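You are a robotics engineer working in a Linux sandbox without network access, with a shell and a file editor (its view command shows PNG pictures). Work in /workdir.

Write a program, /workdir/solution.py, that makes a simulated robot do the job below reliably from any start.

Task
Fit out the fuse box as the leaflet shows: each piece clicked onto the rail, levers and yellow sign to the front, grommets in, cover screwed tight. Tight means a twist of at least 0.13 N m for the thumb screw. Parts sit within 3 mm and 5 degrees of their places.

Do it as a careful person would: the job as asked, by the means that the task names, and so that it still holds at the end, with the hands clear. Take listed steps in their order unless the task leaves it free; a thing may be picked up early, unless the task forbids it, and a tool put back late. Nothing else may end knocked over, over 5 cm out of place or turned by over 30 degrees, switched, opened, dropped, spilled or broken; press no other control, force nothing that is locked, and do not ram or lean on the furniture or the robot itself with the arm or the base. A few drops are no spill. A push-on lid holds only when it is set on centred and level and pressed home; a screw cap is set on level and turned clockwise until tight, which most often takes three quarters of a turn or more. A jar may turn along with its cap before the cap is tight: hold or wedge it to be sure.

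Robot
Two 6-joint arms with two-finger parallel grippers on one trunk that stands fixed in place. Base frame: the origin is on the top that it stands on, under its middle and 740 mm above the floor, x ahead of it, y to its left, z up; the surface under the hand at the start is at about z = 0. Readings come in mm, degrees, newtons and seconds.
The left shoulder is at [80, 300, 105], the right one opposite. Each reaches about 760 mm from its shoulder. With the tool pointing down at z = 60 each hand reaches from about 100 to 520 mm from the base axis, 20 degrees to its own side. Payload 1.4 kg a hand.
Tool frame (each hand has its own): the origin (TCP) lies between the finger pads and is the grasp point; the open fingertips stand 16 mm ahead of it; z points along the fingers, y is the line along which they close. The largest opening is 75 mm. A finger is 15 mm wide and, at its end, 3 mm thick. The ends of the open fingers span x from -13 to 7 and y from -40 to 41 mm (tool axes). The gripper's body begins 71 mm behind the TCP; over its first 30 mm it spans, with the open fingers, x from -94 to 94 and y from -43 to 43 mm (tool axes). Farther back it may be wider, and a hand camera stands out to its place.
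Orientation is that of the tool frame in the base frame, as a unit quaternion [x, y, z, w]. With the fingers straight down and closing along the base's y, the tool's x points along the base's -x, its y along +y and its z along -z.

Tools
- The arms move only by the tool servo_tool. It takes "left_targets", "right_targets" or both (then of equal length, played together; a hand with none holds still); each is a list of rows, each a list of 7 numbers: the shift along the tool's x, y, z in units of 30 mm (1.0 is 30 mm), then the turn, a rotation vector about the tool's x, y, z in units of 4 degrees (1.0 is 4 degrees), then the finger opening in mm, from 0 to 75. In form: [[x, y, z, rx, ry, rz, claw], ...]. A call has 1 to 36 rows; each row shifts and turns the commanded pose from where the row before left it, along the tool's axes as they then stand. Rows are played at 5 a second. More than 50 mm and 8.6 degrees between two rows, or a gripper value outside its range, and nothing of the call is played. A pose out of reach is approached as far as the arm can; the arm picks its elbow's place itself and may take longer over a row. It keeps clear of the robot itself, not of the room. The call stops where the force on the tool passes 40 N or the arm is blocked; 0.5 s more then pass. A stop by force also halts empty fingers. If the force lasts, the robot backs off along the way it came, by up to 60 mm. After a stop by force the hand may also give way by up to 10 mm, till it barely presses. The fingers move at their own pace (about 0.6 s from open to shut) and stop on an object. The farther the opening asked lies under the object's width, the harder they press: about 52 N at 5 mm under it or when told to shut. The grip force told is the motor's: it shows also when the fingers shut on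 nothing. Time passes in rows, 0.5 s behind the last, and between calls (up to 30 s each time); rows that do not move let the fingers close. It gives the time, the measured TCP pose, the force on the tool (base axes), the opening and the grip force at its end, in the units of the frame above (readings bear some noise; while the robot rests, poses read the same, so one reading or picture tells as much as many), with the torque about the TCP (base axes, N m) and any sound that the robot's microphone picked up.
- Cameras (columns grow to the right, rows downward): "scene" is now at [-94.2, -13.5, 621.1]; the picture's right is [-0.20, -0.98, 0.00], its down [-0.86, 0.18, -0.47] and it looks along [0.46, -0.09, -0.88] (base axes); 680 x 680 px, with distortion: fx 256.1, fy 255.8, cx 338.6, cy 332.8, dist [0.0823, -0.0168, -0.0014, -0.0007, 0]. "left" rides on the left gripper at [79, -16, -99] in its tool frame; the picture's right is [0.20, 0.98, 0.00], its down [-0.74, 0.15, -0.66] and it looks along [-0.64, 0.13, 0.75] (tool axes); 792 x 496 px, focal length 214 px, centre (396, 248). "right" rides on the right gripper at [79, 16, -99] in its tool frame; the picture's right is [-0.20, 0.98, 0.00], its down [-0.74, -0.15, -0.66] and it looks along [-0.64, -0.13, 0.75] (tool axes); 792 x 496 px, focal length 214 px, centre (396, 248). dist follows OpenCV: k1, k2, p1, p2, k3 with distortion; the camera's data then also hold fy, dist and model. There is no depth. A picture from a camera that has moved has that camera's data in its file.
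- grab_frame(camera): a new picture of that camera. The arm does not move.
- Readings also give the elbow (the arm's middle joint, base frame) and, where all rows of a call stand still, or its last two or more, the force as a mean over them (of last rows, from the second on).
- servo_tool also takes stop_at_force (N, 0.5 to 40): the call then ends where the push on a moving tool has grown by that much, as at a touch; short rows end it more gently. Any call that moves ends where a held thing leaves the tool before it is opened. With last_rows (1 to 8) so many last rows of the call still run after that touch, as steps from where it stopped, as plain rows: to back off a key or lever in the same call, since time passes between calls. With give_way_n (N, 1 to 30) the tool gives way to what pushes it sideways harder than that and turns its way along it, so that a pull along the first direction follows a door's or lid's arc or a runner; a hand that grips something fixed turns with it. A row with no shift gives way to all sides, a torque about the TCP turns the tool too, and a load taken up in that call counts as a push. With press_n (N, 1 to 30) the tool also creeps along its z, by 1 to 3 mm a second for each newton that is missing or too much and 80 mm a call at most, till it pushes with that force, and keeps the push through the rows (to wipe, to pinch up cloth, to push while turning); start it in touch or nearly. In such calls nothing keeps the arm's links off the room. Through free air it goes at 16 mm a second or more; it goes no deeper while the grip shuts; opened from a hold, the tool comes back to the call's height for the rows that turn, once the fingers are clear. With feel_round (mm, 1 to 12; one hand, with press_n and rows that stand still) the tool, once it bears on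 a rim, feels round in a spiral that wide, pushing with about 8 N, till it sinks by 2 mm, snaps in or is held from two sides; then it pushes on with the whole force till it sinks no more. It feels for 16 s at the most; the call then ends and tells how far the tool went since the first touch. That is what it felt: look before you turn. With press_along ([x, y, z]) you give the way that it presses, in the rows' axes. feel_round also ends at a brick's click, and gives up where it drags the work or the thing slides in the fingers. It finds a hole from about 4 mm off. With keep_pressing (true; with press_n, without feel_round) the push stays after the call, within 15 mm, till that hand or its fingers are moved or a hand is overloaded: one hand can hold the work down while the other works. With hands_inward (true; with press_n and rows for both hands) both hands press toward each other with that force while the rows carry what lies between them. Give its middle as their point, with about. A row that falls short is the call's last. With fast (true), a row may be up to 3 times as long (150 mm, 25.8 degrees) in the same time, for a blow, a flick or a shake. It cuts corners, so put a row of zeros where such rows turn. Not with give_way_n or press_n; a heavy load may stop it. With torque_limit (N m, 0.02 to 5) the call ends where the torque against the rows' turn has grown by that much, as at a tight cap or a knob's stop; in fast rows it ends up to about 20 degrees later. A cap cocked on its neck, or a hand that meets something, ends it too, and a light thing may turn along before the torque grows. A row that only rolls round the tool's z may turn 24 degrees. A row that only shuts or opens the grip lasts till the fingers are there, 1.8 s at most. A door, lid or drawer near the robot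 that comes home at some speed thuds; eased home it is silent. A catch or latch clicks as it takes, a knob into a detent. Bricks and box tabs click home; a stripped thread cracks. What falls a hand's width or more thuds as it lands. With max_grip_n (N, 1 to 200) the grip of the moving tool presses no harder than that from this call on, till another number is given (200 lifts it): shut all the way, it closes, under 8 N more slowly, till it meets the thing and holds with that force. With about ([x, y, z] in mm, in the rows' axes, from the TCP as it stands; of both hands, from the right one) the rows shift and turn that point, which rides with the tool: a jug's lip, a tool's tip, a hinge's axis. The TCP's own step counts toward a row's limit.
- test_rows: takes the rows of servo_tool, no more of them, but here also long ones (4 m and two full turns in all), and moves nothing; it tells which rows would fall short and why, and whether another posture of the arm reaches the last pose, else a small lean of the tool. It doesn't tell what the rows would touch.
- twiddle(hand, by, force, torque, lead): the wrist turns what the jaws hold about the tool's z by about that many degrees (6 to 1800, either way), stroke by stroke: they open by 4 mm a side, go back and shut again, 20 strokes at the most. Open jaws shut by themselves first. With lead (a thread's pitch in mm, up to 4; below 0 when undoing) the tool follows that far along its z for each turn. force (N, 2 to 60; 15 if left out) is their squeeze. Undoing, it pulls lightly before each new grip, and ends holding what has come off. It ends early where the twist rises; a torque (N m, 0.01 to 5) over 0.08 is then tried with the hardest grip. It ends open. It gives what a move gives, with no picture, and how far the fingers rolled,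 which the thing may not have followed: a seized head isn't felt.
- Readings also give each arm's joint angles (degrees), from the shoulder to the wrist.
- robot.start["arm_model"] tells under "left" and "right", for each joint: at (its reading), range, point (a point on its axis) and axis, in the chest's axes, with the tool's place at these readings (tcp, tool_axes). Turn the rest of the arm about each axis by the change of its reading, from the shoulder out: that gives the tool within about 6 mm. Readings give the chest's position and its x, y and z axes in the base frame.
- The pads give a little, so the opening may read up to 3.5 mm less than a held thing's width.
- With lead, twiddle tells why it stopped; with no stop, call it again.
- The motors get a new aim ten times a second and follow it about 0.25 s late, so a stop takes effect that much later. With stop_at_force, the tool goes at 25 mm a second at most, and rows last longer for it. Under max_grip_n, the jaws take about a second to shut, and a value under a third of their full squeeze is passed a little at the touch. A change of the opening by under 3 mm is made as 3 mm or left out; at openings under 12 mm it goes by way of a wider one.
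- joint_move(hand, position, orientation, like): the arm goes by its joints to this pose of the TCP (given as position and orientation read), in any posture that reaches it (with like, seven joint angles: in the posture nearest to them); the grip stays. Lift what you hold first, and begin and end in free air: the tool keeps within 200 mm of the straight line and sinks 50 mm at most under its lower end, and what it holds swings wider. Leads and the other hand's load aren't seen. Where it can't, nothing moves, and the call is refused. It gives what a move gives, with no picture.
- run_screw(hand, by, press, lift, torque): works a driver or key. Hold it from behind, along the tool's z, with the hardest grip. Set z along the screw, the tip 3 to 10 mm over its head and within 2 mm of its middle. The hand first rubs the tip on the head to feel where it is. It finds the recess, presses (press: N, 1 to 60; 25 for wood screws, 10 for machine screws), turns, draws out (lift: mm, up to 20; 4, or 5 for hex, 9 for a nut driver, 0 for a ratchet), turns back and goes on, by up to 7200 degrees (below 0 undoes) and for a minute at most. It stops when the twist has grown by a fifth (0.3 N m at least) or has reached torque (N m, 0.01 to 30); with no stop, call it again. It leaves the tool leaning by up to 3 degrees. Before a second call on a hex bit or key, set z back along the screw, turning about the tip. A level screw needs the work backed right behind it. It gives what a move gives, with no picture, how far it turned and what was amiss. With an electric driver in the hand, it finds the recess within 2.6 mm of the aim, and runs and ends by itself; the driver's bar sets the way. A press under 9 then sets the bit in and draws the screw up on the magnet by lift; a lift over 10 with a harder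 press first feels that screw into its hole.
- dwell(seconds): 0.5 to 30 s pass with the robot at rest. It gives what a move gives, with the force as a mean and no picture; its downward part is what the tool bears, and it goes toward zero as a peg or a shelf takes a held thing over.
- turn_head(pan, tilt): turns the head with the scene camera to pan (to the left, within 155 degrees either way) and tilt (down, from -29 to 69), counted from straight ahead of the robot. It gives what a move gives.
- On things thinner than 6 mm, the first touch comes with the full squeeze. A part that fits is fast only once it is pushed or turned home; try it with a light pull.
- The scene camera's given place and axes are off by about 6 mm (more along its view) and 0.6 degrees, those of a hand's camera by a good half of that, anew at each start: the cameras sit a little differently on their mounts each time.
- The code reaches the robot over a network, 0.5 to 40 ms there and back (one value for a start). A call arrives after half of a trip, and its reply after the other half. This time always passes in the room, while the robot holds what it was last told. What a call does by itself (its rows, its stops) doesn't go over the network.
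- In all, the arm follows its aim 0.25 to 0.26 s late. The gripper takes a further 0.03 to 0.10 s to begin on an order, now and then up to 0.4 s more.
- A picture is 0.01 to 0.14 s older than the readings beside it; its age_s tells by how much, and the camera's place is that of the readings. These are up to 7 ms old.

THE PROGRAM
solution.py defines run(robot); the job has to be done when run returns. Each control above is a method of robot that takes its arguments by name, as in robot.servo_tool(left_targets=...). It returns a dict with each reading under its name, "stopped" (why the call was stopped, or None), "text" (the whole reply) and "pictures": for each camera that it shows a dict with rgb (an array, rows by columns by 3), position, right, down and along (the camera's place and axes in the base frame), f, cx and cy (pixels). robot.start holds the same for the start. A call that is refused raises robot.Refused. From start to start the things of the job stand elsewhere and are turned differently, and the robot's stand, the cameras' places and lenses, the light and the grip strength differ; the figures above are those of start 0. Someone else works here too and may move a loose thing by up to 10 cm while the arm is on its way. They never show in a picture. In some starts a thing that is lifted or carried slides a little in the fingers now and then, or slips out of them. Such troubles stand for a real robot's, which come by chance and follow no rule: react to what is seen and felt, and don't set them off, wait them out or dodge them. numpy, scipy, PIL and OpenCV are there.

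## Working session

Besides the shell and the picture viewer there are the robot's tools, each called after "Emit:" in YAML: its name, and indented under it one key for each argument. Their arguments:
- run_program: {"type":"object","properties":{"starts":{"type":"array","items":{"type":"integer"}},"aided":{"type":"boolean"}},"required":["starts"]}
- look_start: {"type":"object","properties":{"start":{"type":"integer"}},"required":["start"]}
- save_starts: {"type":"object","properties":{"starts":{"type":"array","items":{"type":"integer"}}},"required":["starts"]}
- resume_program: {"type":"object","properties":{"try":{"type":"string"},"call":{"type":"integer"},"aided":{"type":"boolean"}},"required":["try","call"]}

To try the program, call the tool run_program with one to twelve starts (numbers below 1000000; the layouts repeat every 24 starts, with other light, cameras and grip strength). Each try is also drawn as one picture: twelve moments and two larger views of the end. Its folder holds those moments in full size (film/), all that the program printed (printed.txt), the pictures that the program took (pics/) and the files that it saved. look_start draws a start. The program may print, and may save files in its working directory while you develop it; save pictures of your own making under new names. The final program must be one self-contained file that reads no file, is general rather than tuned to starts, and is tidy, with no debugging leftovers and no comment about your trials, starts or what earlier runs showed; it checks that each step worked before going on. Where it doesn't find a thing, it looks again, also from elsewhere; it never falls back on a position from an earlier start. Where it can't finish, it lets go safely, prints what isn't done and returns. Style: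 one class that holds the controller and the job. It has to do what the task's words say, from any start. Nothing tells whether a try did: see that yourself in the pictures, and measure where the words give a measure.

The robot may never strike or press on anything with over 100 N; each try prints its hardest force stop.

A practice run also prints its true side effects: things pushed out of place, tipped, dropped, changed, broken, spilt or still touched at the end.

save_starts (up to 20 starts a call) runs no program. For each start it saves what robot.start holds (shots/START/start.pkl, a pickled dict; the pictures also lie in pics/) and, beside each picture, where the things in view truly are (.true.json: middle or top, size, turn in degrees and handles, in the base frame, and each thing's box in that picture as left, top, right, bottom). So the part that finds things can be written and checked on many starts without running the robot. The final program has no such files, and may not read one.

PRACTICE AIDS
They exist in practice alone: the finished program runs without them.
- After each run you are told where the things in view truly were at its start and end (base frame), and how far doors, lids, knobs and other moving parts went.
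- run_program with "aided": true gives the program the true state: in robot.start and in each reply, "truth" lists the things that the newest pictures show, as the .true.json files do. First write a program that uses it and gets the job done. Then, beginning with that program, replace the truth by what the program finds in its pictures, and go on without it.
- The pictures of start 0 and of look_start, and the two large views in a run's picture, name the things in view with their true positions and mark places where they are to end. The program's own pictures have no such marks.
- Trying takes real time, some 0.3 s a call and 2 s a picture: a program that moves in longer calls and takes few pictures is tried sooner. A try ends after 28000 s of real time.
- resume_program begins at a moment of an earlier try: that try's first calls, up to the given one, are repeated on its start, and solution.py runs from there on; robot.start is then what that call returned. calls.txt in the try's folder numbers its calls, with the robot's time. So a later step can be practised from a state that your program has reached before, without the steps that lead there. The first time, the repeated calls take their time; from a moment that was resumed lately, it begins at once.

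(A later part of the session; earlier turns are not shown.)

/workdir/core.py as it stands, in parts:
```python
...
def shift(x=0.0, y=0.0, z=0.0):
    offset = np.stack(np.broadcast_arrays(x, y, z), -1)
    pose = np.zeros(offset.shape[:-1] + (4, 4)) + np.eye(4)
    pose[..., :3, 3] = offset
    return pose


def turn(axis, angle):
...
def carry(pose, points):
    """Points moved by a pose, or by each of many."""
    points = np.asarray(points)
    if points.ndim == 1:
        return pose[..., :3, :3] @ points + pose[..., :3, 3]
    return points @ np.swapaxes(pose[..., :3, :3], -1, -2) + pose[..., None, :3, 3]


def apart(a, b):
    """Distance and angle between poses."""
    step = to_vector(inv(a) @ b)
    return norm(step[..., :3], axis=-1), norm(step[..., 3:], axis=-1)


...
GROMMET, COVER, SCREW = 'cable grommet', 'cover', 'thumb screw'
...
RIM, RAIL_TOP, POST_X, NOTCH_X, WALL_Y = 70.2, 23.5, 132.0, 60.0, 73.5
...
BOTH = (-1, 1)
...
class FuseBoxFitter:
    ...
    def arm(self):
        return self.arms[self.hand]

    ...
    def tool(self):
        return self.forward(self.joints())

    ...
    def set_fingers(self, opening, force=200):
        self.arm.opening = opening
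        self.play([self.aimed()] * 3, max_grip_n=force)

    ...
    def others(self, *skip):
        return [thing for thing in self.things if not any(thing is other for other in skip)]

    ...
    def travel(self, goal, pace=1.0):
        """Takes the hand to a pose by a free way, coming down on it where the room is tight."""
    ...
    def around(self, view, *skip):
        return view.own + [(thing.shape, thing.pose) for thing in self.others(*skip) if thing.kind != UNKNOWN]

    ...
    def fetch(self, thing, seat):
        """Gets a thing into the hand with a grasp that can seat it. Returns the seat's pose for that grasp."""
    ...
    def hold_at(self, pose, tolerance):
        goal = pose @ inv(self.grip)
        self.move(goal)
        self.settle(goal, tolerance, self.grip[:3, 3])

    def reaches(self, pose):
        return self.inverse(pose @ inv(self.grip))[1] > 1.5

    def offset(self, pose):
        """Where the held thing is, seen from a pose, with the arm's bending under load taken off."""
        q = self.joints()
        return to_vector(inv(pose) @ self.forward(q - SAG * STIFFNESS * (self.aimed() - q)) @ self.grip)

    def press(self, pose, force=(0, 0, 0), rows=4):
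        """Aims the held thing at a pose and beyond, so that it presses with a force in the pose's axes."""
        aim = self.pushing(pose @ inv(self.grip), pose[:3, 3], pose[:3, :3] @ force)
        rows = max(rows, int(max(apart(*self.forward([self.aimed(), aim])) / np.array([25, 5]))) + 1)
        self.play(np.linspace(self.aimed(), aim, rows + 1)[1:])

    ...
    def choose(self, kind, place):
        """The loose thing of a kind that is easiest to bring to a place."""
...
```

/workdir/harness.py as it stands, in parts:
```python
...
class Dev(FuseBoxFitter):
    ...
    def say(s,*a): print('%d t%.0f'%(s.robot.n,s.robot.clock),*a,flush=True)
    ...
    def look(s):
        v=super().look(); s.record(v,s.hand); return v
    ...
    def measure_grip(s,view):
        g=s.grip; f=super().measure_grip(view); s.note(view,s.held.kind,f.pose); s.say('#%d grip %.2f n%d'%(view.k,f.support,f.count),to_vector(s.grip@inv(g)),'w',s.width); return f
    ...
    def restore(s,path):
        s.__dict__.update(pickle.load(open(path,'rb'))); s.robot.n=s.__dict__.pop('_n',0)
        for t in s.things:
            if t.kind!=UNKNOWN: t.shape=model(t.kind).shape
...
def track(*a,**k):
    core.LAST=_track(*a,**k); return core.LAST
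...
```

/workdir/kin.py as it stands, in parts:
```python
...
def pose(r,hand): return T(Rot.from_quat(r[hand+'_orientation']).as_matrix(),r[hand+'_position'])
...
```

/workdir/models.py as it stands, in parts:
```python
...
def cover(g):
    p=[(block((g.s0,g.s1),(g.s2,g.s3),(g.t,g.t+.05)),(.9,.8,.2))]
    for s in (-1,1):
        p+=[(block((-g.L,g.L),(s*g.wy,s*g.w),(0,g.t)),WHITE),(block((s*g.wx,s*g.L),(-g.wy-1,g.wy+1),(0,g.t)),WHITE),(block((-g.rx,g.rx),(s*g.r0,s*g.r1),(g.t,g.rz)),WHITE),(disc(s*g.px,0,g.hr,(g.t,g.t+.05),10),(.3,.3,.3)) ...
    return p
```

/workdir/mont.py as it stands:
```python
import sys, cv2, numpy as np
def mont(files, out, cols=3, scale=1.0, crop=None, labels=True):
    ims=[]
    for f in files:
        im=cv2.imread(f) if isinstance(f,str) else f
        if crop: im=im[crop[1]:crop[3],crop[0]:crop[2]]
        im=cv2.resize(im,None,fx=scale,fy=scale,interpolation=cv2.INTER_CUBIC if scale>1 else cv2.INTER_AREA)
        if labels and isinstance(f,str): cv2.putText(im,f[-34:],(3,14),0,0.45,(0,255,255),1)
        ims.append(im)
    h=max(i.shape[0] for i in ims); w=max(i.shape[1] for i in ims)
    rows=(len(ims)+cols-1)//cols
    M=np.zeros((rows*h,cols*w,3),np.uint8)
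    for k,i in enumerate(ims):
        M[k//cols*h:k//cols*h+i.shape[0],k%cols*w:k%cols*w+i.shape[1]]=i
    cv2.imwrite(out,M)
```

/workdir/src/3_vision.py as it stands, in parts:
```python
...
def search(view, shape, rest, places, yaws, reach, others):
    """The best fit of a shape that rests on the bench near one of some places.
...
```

Emit:
resume_program:
  try: "041_start8"
  call: 733
  aided: true

```text
start 8: the program crashed; ended at 1159 s after 1 calls; force stops 0; side effects: fb screw0 is still touched; picture: runs/046_start8/film.png
truly, at the start (base frame, mm): cable grommet middle [449.0, -86.0, 13.0], turned -139.0 degrees; cable grommet middle [288.0, -95.0, 13.0], turned -107.0 degrees; fuse box cover middle [347.0, 52.0, 10.0], turned -2.0 degrees; isolator middle [482.0, 694.0, 18.0], turned 90.0 degrees; trip switch middle [146.0, 873.0, 18.0], turned 99.0 degrees; cooker trip middle [85.0, 741.0, 9.0], turned -160.0 degrees; ring trip middle [143.0, 544.0, 9.0], turned 115.0 degrees; heater trip middle [476.0, 803.0, 9.0], turned 163.0 degrees; shed trip middle [287.0, 687.0, 9.0], turned -94.0 degrees; lighting trip middle [366.0, 584.0, 9.0], turned 84.0 degrees; lighting trip middle [302.0, 814.0, 9.0], turned -109.0 degrees; blanking piece middle [172.0, 651.0, 31.0], turned -72.0 degrees; thumb screw middle [220.0, -63.0, 19.0], turned -90.0 degrees; thumb screw middle [220.0, -117.0, 19.0], turned -90.0 degrees; leaflet middle [565.0, 381.0, 133.0], turned -89.0 degrees
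truly, at the end (base frame, mm): cable grommet middle [359.0, 410.0, 56.0], turned 90.0 degrees; fuse box cover middle [286.0, 351.0, 80.0], turned -90.0 degrees; isolator middle [285.0, 269.0, 55.0], turned -90.0 degrees; trip switch middle [285.0, 305.0, 55.0], turned -90.0 degrees; cooker trip middle [285.0, 332.0, 55.0], turned -90.0 degrees; ring trip middle [285.0, 350.0, 55.0], turned -90.0 degrees; heater trip middle [285.0, 368.0, 55.0], turned -90.0 degrees; shed trip middle [285.0, 386.0, 55.0], turned -90.0 degrees; lighting trip middle [285.0, 422.0, 55.0], turned -90.0 degrees; lighting trip middle [285.0, 404.0, 55.0], turned -90.0 degrees; blanking piece middle [285.0, 440.0, 51.0], turned -90.0 degrees; thumb screw middle [285.0, 484.0, 86.0], turned 17.0 degrees; thumb screw middle [220.0, -117.0, 19.0], turned -90.0 degrees; leaflet middle [565.0, 381.0, 133.0], turned -89.0 degrees
716 t1158 V2 [-43.5 -22.1  54.8 -10.6  23.   -1.4] lag [182.8 -21.7 192.7] F [-0.1, 0.1, 0.7] w 18.1
Traceback (most recent call last):
  File "solution.py", line 17, in run
    if V==2: s.press(home@shift(z=9)@tilt,(2.5,0,-1.5),4); see('hook4'); s.press(home@shift(z=7),(1.5,0,-2.5),4); see('level')
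             ~~~~~~~^^^^^^^^^^^^^^^^^^^^^^^^^^^^^^^^^^^^^
  File "/workdir/core.py", line 1762, in press
    self.play(np.linspace(self.aimed(), aim, rows + 1)[1:])
    ~~~~~~~~~^^^^^^^^^^^^^^^^^^^^^^^^^^^^^^^^^^^^^^^^^^^^^^
  File "/workdir/harness.py", line 38, in play
    try: return super().play(path,**o)
                ~~~~~~~~~~~~^^^^^^^^^^
  File "/workdir/core.py", line 917, in play
    self.reading = self.robot.servo_tool(**{self.hand + '_targets': rows}, **options)
                   ~~~~~~~~~~~~~~~~~~~~~^^^^^^^^^^^^^^^^^^^^^^^^^^^^^^^^^^^^^^^^^^^^^
  File "/workdir/harness.py", line 23, in g
    r=f(**kw); s.n+=1; s.clock=r.get('clock',s.clock)
Refused: row 1 steps farther than a row can; nothing moved
```

```bash
cd /workdir; echo 0 > cnt.txt; sed -i 's/a\[4:10\]/a[5:11]/' solution.py
```

```text
(no output)
```

Emit:
resume_program:
  try: "041_start8"
  call: 733
  aided: true

```text
start 8: the program ran to its end; ended at 1166 s after 4 calls; force stops 0; side effects: fb screw0 is still touched; picture: runs/047_start8/film.png
truly, at the start (base frame, mm): cable grommet middle [449.0, -86.0, 13.0], turned -139.0 degrees; cable grommet middle [288.0, -95.0, 13.0], turned -107.0 degrees; fuse box cover middle [347.0, 52.0, 10.0], turned -2.0 degrees; isolator middle [482.0, 694.0, 18.0], turned 90.0 degrees; trip switch middle [146.0, 873.0, 18.0], turned 99.0 degrees; cooker trip middle [85.0, 741.0, 9.0], turned -160.0 degrees; ring trip middle [143.0, 544.0, 9.0], turned 115.0 degrees; heater trip middle [476.0, 803.0, 9.0], turned 163.0 degrees; shed trip middle [287.0, 687.0, 9.0], turned -94.0 degrees; lighting trip middle [366.0, 584.0, 9.0], turned 84.0 degrees; lighting trip middle [302.0, 814.0, 9.0], turned -109.0 degrees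; blanking piece middle [172.0, 651.0, 31.0], turned -72.0 degrees; thumb screw middle [220.0, -63.0, 19.0], turned -90.0 degrees; thumb screw middle [220.0, -117.0, 19.0], turned -90.0 degrees; leaflet middle [565.0, 381.0, 133.0], turned -89.0 degrees
truly, at the end (base frame, mm): cable grommet middle [359.0, 410.0, 56.0], turned 90.0 degrees; fuse box cover middle [285.0, 351.0, 80.0], turned -90.0 degrees; isolator middle [285.0, 269.0, 55.0], turned -90.0 degrees; trip switch middle [285.0, 305.0, 55.0], turned -90.0 degrees; cooker trip middle [285.0, 332.0, 55.0], turned -90.0 degrees; ring trip middle [285.0, 350.0, 55.0], turned -90.0 degrees; heater trip middle [285.0, 368.0, 55.0], turned -90.0 degrees; shed trip middle [285.0, 386.0, 55.0], turned -90.0 degrees; lighting trip middle [285.0, 422.0, 55.0], turned -90.0 degrees; lighting trip middle [285.0, 404.0, 55.0], turned -90.0 degrees; blanking piece middle [285.0, 440.0, 51.0], turned -90.0 degrees; thumb screw middle [281.0, 485.0, 86.0], turned 16.0 degrees; thumb screw middle [220.0, -117.0, 19.0], turned -90.0 degrees; leaflet middle [565.0, 381.0, 133.0], turned -89.0 degrees
716 t1158 V0 [-0.5  1.2  7.7  0.   9.3 -0. ] lag [-0.  -0.1 -0.7] F [-0.1, 0.1, 0.7] w 18.1
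717 t1163 hook16 [ 1.7  1.3  7.6  0.2  9.4 -0.1] lag [-5.7  7.8 -4.8] F [1.1, -1.8, 0.7] w 18.0
[([283.0, 485.0, 85.0], 10)]
719 t1166 level [ 3.3  3.7  4.6  1.2 -0.7 -0.2] lag [-2.8  4.6 -3.1] F [0.9, 2.0, 3.2] w 18.1
[([281.0, 485.0, 86.0], 9)]
```

Emit:
resume_program:
  try: "041_start8"
  call: 733
  aided: true

```text
start 8: the program ran to its end; ended at 1160 s after 2 calls; force stops 0; side effects: fb screw0 is still touched; picture: runs/048_start8/film.png
truly, at the start (base frame, mm): cable grommet middle [449.0, -86.0, 13.0], turned -139.0 degrees; cable grommet middle [288.0, -95.0, 13.0], turned -107.0 degrees; fuse box cover middle [347.0, 52.0, 10.0], turned -2.0 degrees; isolator middle [482.0, 694.0, 18.0], turned 90.0 degrees; trip switch middle [146.0, 873.0, 18.0], turned 99.0 degrees; cooker trip middle [85.0, 741.0, 9.0], turned -160.0 degrees; ring trip middle [143.0, 544.0, 9.0], turned 115.0 degrees; heater trip middle [476.0, 803.0, 9.0], turned 163.0 degrees; shed trip middle [287.0, 687.0, 9.0], turned -94.0 degrees; lighting trip middle [366.0, 584.0, 9.0], turned 84.0 degrees; lighting trip middle [302.0, 814.0, 9.0], turned -109.0 degrees; blanking piece middle [172.0, 651.0, 31.0], turned -72.0 degrees; thumb screw middle [220.0, -63.0, 19.0], turned -90.0 degrees; thumb screw middle [220.0, -117.0, 19.0], turned -90.0 degrees; leaflet middle [565.0, 381.0, 133.0], turned -89.0 degrees
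truly, at the end (base frame, mm): cable grommet middle [359.0, 410.0, 56.0], turned 90.0 degrees; fuse box cover middle [285.0, 349.0, 80.0], turned -89.0 degrees; isolator middle [285.0, 269.0, 55.0], turned -90.0 degrees; trip switch middle [285.0, 305.0, 55.0], turned -90.0 degrees; cooker trip middle [285.0, 332.0, 55.0], turned -90.0 degrees; ring trip middle [285.0, 350.0, 55.0], turned -90.0 degrees; heater trip middle [285.0, 368.0, 55.0], turned -90.0 degrees; shed trip middle [285.0, 386.0, 55.0], turned -90.0 degrees; lighting trip middle [285.0, 422.0, 55.0], turned -90.0 degrees; lighting trip middle [285.0, 404.0, 55.0], turned -90.0 degrees; blanking piece middle [285.0, 440.0, 51.0], turned -90.0 degrees; thumb screw middle [283.0, 480.0, 86.0], turned -29.0 degrees; thumb screw middle [220.0, -117.0, 19.0], turned -90.0 degrees; leaflet middle [565.0, 381.0, 133.0], turned -89.0 degrees
716 t1158 V1 [-0.5  1.2  7.7  0.   9.3 -0. ] lag [-0.  -0.1 -0.7] F [-0.1, 0.1, 0.7] w 18.1
717 t1160 level4 [-4.1  6.2  7.3  1.4  1.2 -0.4] lag [-1.   5.3 -4.5] F [0.6, 2.7, 3.1] w 18.0
[([283.0, 480.0, 86.0], 1)]
```

Emit:
resume_program:
  try: "041_start8"
  call: 733
  aided: true

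```text
start 8: the program ran to its end; ended at 1162 s after 4 calls; force stops 0; side effects: fb screw0 is still touched; picture: runs/049_start8/film.png
truly, at the start (base frame, mm): cable grommet middle [449.0, -86.0, 13.0], turned -139.0 degrees; cable grommet middle [288.0, -95.0, 13.0], turned -107.0 degrees; fuse box cover middle [347.0, 52.0, 10.0], turned -2.0 degrees; isolator middle [482.0, 694.0, 18.0], turned 90.0 degrees; trip switch middle [146.0, 873.0, 18.0], turned 99.0 degrees; cooker trip middle [85.0, 741.0, 9.0], turned -160.0 degrees; ring trip middle [143.0, 544.0, 9.0], turned 115.0 degrees; heater trip middle [476.0, 803.0, 9.0], turned 163.0 degrees; shed trip middle [287.0, 687.0, 9.0], turned -94.0 degrees; lighting trip middle [366.0, 584.0, 9.0], turned 84.0 degrees; lighting trip middle [302.0, 814.0, 9.0], turned -109.0 degrees; blanking piece middle [172.0, 651.0, 31.0], turned -72.0 degrees; thumb screw middle [220.0, -63.0, 19.0], turned -90.0 degrees; thumb screw middle [220.0, -117.0, 19.0], turned -90.0 degrees; leaflet middle [565.0, 381.0, 133.0], turned -89.0 degrees
truly, at the end (base frame, mm): cable grommet middle [359.0, 410.0, 56.0], turned 90.0 degrees; fuse box cover middle [285.0, 351.0, 80.0], turned -89.0 degrees; isolator middle [285.0, 269.0, 55.0], turned -90.0 degrees; trip switch middle [285.0, 305.0, 55.0], turned -90.0 degrees; cooker trip middle [285.0, 332.0, 55.0], turned -90.0 degrees; ring trip middle [285.0, 350.0, 55.0], turned -90.0 degrees; heater trip middle [285.0, 368.0, 55.0], turned -90.0 degrees; shed trip middle [285.0, 386.0, 55.0], turned -90.0 degrees; lighting trip middle [285.0, 422.0, 55.0], turned -90.0 degrees; lighting trip middle [285.0, 404.0, 55.0], turned -90.0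 degrees; blanking piece middle [285.0, 440.0, 51.0], turned -90.0 degrees; thumb screw middle [283.0, 484.0, 86.0], turned -37.0 degrees; thumb screw middle [220.0, -117.0, 19.0], turned -90.0 degrees; leaflet middle [565.0, 381.0, 133.0], turned -89.0 degrees
716 t1158 V2 [-0.5  1.2  7.7  0.   9.3 -0. ] lag [-0.  -0.1 -0.7] F [-0.1, 0.1, 0.7] w 18.1
717 t1160 hook4 [ 0.1  2.2  6.8  0.4  9.7 -0.1] lag [-6.2  9.3 -3.9] F [-0.4, -4.4, -1.0] w 18.1
[([282.0, 486.0, 86.0], 7)]
719 t1162 level [ 0.2  2.3  6.   0.4  0.1 -0. ] lag [-5.   5.6 -4.3] F [0.3, 0.5, 3.6] w 18.1
[([283.0, 484.0, 86.0], 4)]
```

```bash
cd /workdir; cat > exp_screw.py <<'E'
import sys; sys.path.insert(0,'/workdir')
from harness import *
def experiment(robot,state,variants,N,sigma=.6):
    out=sys.stdout; sys.stdout=open('log.txt','w',buffering=1)
    s=Dev(robot); s.restore(state); s.k=0; rng=np.random.default_rng(5); res={v:[] for v in variants}; i=0
    s.record=lambda v,c:(setattr(v,'k',0),setattr(v,'meta',dict(fits=[]))); s.dump=lambda v:None
    def truth():
        s.look(); T=[t for t in s.robot.truth if t['name']=='thumb screw' and t['centre'][2]>60]; return (T[0]['centre'][2],T[0]['tilt']) if T else (0,0)
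    for screw in range(2):
      try:
        place=shift(POST_X*BOTH[screw],0,RIM-7); thing=s.choose(SCREW,place); seat=s.fetch(thing,place); cover=[t for t in s.things if t.kind==COVER][0]
        while i<N:
            v=variants[i%len(variants)]; i+=1; lean,rows=v
            if i%6==1 or not s.arm.exact or apart(s.tool()@s.grip,s.box.pose@seat)[0]>50: s.travel(s.box.pose@seat@shift(z=24)@inv(s.grip),.7)
            view=s.look(); s.measure_grip(view)
            found=track(view,cover.shape,cover.pose,s.around(view,cover),(2,2,1,.3,.3,.5),cover.pose)
            home=(found.pose if found.support>.4 else cover.pose)@shift(z=-RIM)@seat@shift(*rng.normal(0,sigma,2))
            way=turn(Z,rng.choice([0,180,90,270])); tilt,short=way@turn(Y,lean)@inv(way),shift(*carry(way,(-1.5*(lean>0),0,0)))
            if not s.reaches(home@shift(z=15)@tilt): continue
            res[v].append('X')
            s.hold_at(home@short@shift(z=15)@tilt,.7)
            s.press(home@short@shift(z=9)@tilt,(0,0,-1),rows); z=[s.offset(home)[Z]]
            if lean: s.press(home@shift(z=9)@tilt,carry(way,(2.5,0,-1.5)),rows); z.append(s.offset(home)[Z])
            s.press(home@shift(z=7),carry(way,(1.5*(lean>0),0,-2.5)),rows); z.append(s.offset(home)[Z])
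            t=truth(); res[v][-1]='P' if t[0]<=84 else 'h' if t[0]<=87 else '.'
            s.say(v,np.array(z),t,s.offset(home)[:2])
            s.press(home@turn(Z,8)@shift(z=7)); s.press(home@turn(Z,8)@shift(z=24))
            if s.offset(home)[Z]<15: s.press(home@turn(Z,25)@shift(z=24)); s.say('stuck',s.offset(home)[Z])
        break
      except RuntimeError as e:
        s.say('ERR',e,v,truth()); res[v].append('!'); s.set_fingers(40)
        if s.held: break
        s.things=s.others(thing)
    sys.stdout=out
    for v in variants: print(v,''.join(res[v]))
E
cat > solution.py <<'E'
import sys; sys.path.insert(0,'/workdir')
from exp_screw import *
def run(robot): experiment(robot,'/workdir/runs/041_start8/state_s12.pkl',[(10,4),(5,6),(0,6)],90)
E
```

```text
(no output)
```

Emit:
resume_program:
  try: "041_start8"
  call: 716
  aided: true

```text
start 8: the program ran to its end; ended at 2229 s after 970 calls; force stops 0; side effects: fb screw0 is still touched; picture: runs/050_start8/film.png
truly, at the start (base frame, mm): cable grommet middle [449.0, -86.0, 13.0], turned -139.0 degrees; cable grommet middle [288.0, -95.0, 13.0], turned -107.0 degrees; fuse box cover middle [347.0, 52.0, 10.0], turned -2.0 degrees; isolator middle [482.0, 694.0, 18.0], turned 90.0 degrees; trip switch middle [146.0, 873.0, 18.0], turned 99.0 degrees; cooker trip middle [85.0, 741.0, 9.0], turned -160.0 degrees; ring trip middle [143.0, 544.0, 9.0], turned 115.0 degrees; heater trip middle [476.0, 803.0, 9.0], turned 163.0 degrees; shed trip middle [287.0, 687.0, 9.0], turned -94.0 degrees; lighting trip middle [366.0, 584.0, 9.0], turned 84.0 degrees; lighting trip middle [302.0, 814.0, 9.0], turned -109.0 degrees; blanking piece middle [172.0, 651.0, 31.0],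 turned -72.0 degrees; thumb screw middle [220.0, -63.0, 19.0], turned -90.0 degrees; thumb screw middle [220.0, -117.0, 19.0], turned -90.0 degrees; leaflet middle [565.0, 381.0, 133.0], turned -89.0 degrees
truly, at the end (base frame, mm): cable grommet middle [359.0, 410.0, 56.0], turned 90.0 degrees; fuse box cover middle [285.0, 350.0, 80.0], turned -90.0 degrees; isolator middle [285.0, 269.0, 55.0], turned -90.0 degrees; trip switch middle [285.0, 305.0, 55.0], turned -90.0 degrees; cooker trip middle [285.0, 332.0, 55.0], turned -90.0 degrees; ring trip middle [285.0, 350.0, 55.0], turned -90.0 degrees; heater trip middle [285.0, 368.0, 55.0], turned -90.0 degrees; shed trip middle [285.0, 386.0, 55.0], turned -90.0 degrees; lighting trip middle [285.0, 422.0, 55.0], turned -90.0 degrees; lighting trip middle [285.0, 404.0, 55.0], turned -90.0 degrees; blanking piece middle [285.0, 440.0, 51.0], turned -90.0 degrees; thumb screw middle [287.0, 480.0, 103.0], turned 9.0 degrees; thumb screw middle [220.0, -117.0, 19.0], turned -90.0 degrees; leaflet middle [565.0, 381.0, 133.0], turned -89.0 degrees
(10, 4) hhhhhh..h.h.hhhhhhh..Phhhhhhhh
(5, 6) hhhh.hhh.h.h..hh...h.h...hh.hh
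(0, 6) .hhh.h.h.h.h.h.......h...h..h.
```

```bash
cd /workdir; sed -n 1,9p src/3_vision.py; grep -h "grommet" runs/041_start1/log.txt | grep " see \| grip" | cut -c1-60 | head; grep -h " relaxed" runs/0{38,41}_*/log.txt | grep "w 1[23]\.[0-9]$" | grep -v "w 12\.[0-7]" | python3 -c "
import sys,re,numpy as np
V=np.array([re.search(r'\[([^\]]*)\]',l)[1].split() for l in sys.stdin],float); print(len(V),np.sort(V[:,2]))"; grep -n "grip" runs/041_start1/log.txt | head -3
```

```text
# ---------------------------------------------------------------- vision

LOOSELY = (8, 8, 1.5, .6, .6, 8)        # how far a thing may be from where it is expected: mm and degrees
ON_BENCH = (5, 5, 1.5, .6, .6, 4)
IN_HOLDER = (.8, .8, .8, .6, .6, .1)
IN_HAND = (5, 5, .4, .3, .3, 3)
MIRRORED = ((-.7, -.35, .1, .6), (.27, .44, .48, .62))      # how steeply a mirrored ray rises, and the brightness that it meets


76 t280 #24 see cable grommet True 1.00 moved [-0.7 -0.  -0.
80 t296 #25 see cable grommet True 0.89 moved [ 1.7  0.6  0.
80 t296 #25 see cable grommet True 0.92 moved [ 0.9  1.   0.
107 t340 #27 see cable grommet True 0.90 moved [ 0.9 -1.8  0
43 [-0.8 -0.5 -0.5 -0.5 -0.5 -0.5 -0.3 -0.3 -0.2  0.1  0.2  0.3  0.3  0.4
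  0.4  0.5  0.6  0.6  0.7  0.7  0.8  0.9  0.9  1.   1.   1.   1.1  1.1
  1.1  1.1  1.2  1.2  1.4  1.4  1.4  1.4  1.5  1.7  1.7  1.8  1.9  2.
  2.1]
88:91 t315 #26 grip 0.85 n69 [-2.6  0.1  0.1 -0.1  1.1  0. ] w 13.2
102:118 t355 #28 grip 0.79 n64 [-1.5  0.1  0.3 -0.   0.1  0. ] w 13.2
109:130 t367 #29 grip 0.78 n64 [-0.1  0.1  0.  -0.   0.2  0. ] w 13.0
```

```bash
cd /workdir; python ov.py 41:1 25,26,27,28 300,90,500,260 nofit
```

```text
(no output)
```

View /workdir/v/a.png

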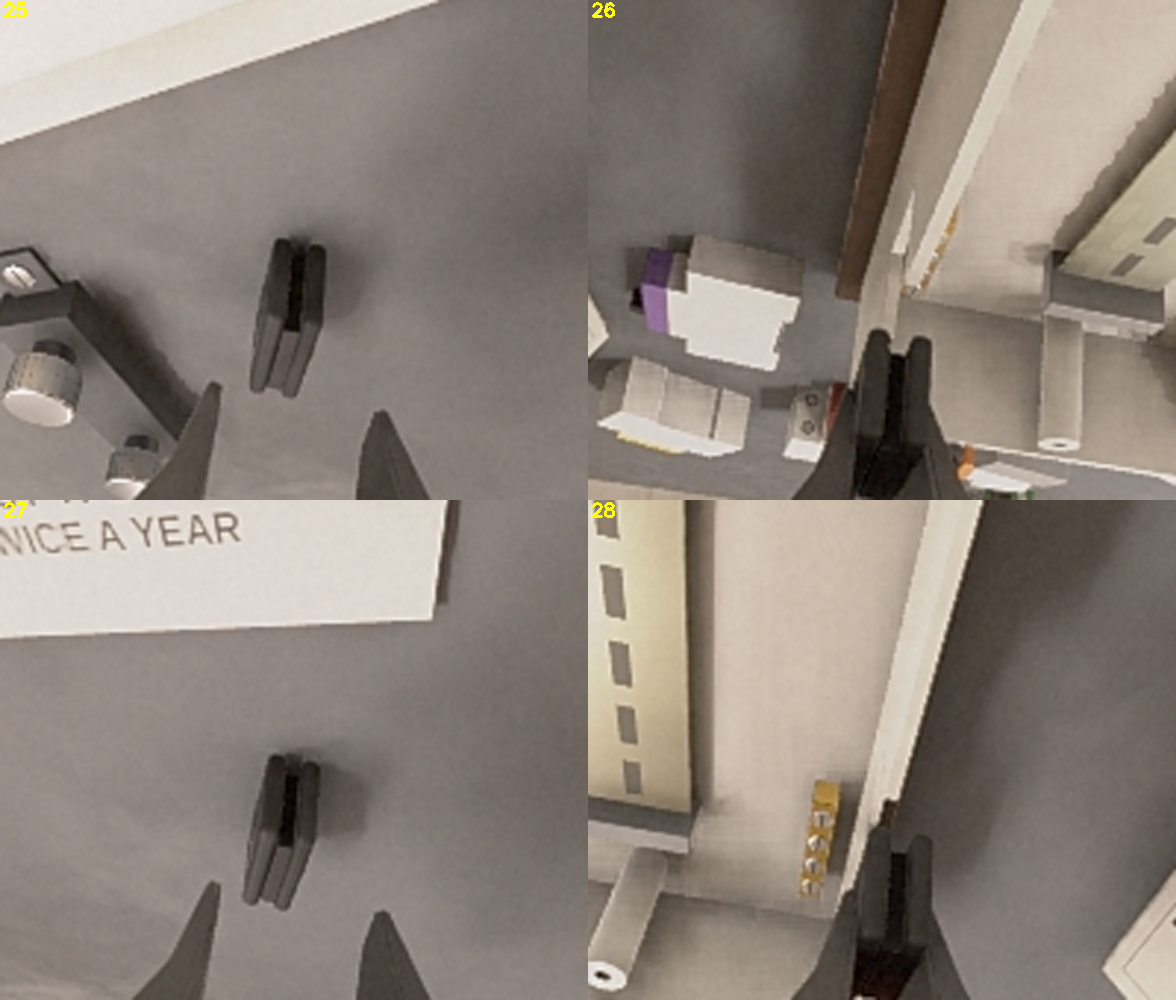

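```bash
cd /workdir; sed -n '/DRAG cable/,/CHECKPOINT s1 /p' runs/041_start22/log.txt | grep -v "hook\|level\|half\| press\| dip" | cut -c1-200 | head -40; grep -n "does not get tight" -B12 -A6 runs/041_start22/log.txt | cut -c1-150
```

```text
129 t363 DRAG cable grommet [271.9 -52.9] [30.3 17.5] lean 0 ytilt -0.00
133 t373 #35 see cable grommet True 0.69 moved [-2.7  0.6 -0.5 -0.3  0.   2.3] facing 0.0 TRUE [273.0, -63.0, 13.0] y-89 t0 err [-1.8  7.4 -1.2]
138 t379 on top  lag [ 0.2 -0.2 -6.3] F [-2.7, 5.1, 1.5] w 9.9
139 t382 dragged  lag [-0.2  2.3 -2.4] F [-0.6, -0.7, 0.2] w 9.9
142 t385 #36 see cable grommet False 0.21 moved [ 0. -0.  0.  0.  0.  0.] facing 0.0 TRUE [291.0, -59.0, 7.0] y-82 t90 err [10.5 20.9  6.4]
Trying again: the cable grommet is not where it was drawn to.
142 t385 RECOVER cable grommet held False w 49.9 tool [305.3 -38.3  69.5]
143 t385   truth [([291.0, -59.0, 7.0], -82.0, 90), ([358.0, 410.0, 56.0], -90.0, 0)]
147 t392 #38 id [285.1 -53.7] 276 -> cable grommet | cabl 0.75/125/0.66/1.0 cabl 0.88/162/0.88/1.0 cabl 0.55/91/0.61/0.9
147 t392 plan cable grommet left cost 38.1 lean 0 w 26.8 [  2.8 494.5   6.6] ypr[ 70.3   0.  -90. ] 4.5s
151 t404 #39 see cable grommet True 0.84 moved [-2.6  1.5  2.4  0.1 -0.5  0. ] facing 0.0 TRUE [291.0, -59.0, 7.0] y-82 t90 err [ 0.7  8.2 -1.9]
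151 t404 #39 see screw holder False 0.41 moved [ 0.  0.  0. -0. -0. -0.] facing 0.0 
151 t404 #39 id [223.6 -52.3] 360 -> None | scre 0.40/74/0.19/1.0
151 t404 #39 id [ 220.5 -110.3] 53 -> None | scre 0.41/75/0.19/1.0 scre 0.42/110/0.61/1.0
163 t437 #40 grip 0.89 n75 [-0.4  0.2  0.2 -0.   1.8  0. ] w 25.8
163 t437 #40 see orange cooker trip True 0.91 moved [-0.3 -1.1  0.1 -0.1  0.4 -0.2] facing 6.9 TRUE [76.0, 467.0, 9.0] y180 t90 err [ 2.1  5.5 -0.2]
169 t445 #41 see cable grommet True 0.89 moved [ 1.3  0.7  0.2 -0.2  0.1 -0.2] facing 0.0 TRUE [-13.0, 496.0, 7.0] y71 t90 err [ 2.5  5.6 -0.5]
169 t445 plan cable grommet left cost 20.9 lean -50 w 34 [126.9 592.9   0. ] ypr[-55.4   0.    0. ] 1.9s
173 t453 #42 see cable grommet True 0.69 moved [ 4.3  1.  -2.7 -0.1 -0.3  0. ] facing 0.0 TRUE [-13.0, 496.0, 7.0] y71 t90 err [ 6.5  8.6 -1.4]
173 t453 #42 see orange cooker trip True 0.90 moved [ 1.  -0.8 -2.4 -0.  -0.   0.2] facing 11.5 TRUE [76.0, 467.0, 9.0] y180 t90 err [4.4 4.7 0.9]
173 t453 #42 see green lighting trip True 0.92 moved [ 0.8  0.6 -2.8 -0.2 -0.2  0.3] facing 4.5 TRUE [11.0, 602.0, 9.0] y135 t90 err [5.4 5.1 0.1]
184 t470 #43 grip 0.93 n75 [-0.9  0.2  2.4  0.  -0.9 -0. ] w 33.3
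191 t479 #44 see cable grommet True 0.93 moved [-1.1 -2.3  0.2 -0.6 -0.5  0.9] facing 0.0 TRUE [119.0, 588.0, 13.0] y-55 t0 err [5.1 7.3 0.6]
191 t479 plan cable grommet left cost 3.0 lean 0 w 13.5 final 0.1s
194 t484 #45 see cable grommet True 0.75 moved [-0.8  2.1 -0.1 -0.3  0.1 -0.7] facing 0.0 TRUE [119.0, 588.0, 13.0] y-55 t0 err [3.9 5.4 0.3]
194 t484 #45 see green lighting trip True 0.83 moved [   1.1    1.7   -1.5    0.8    0.1 -179.9] facing 2.2 TRUE [238.0, 653.0, 9.0] y162 t90 err [3.9 4.1 0.5]
194 t484 #45 see orange cooker trip True 0.90 moved [-2.   0.5  2.1  0.   0.6  0.1] facing 12.0 TRUE [76.0, 467.0, 9.0] y180 t90 err [ 2.3  5.2 -0.8]
203 t497 #46 grip 0.72 n53 [ 0.1  0.1 -1.2 -0.   0.1  0. ] w 13.0
203 t497 #46 box 0.74 n332 [-0.2 -1.1  0.1  0.2  0.4 -0. ]
208 t502 over [-3.9  0.  35.2  0.2 13.  -0. ] lag [ 0.6  0.3 -0.2] F [-1.6, 0.1, -0.3] w 13.0
216 t513 relaxed [-0.9  0.5 -0.8  0.2 -0.1 -0.2] lag [0.5 0.9 0.8] F [0.2, 0.0, -0.5] w 13.0
218 t516 CHECKPOINT s1 call 218
378-913 t1669 twists [0, 0, 0, 0, 0]
379-919 t1689 twists [0, 0, 0, 0, 0]
380-926 t1710 twists [0, 0, 0, 0, 0]
381-934 t1732 twists [0, 0, 0, 0, 0]
382-942 t1754 twists [0, 0, 0, 0, 0]
383-950 t1779 twists [0, 0, 0, 0, 0]
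384-958 t1805 twists [0, 0, 0, 0, 0]
385-966 t1830 twists [0, 0, 0, 0, 0]
386-974 t1855 twists [0, 0, 0, 0, 0]
387-982 t1882 twists [0, 0, 0, 0, 0]
388-990 t1906 twists [0, 0, 0, 0, 0]
389-998 t1931 twists [0, 0, 0, 0, 0]
390:Trying again: the screw does not get tight.
391-1003 t1952 RECOVER None held False w 36.5 tool [289.7 483.3  99.5]
392-1010 t1961 twists [0, 0, 0, 0, 0]
393-1016 t1984 twists [0, 0, 0, 0, 0]
394-   [1017] STOP stopped in row 4 (left hand): the torque grew by the amount asked; the commanded pose is now the measured one
395-1027 t1996 twists [0.23, 0.31, 0.31, 0.36, 0.35]
396-1029 t1998 CHECKPOINT s15 call 1029
```

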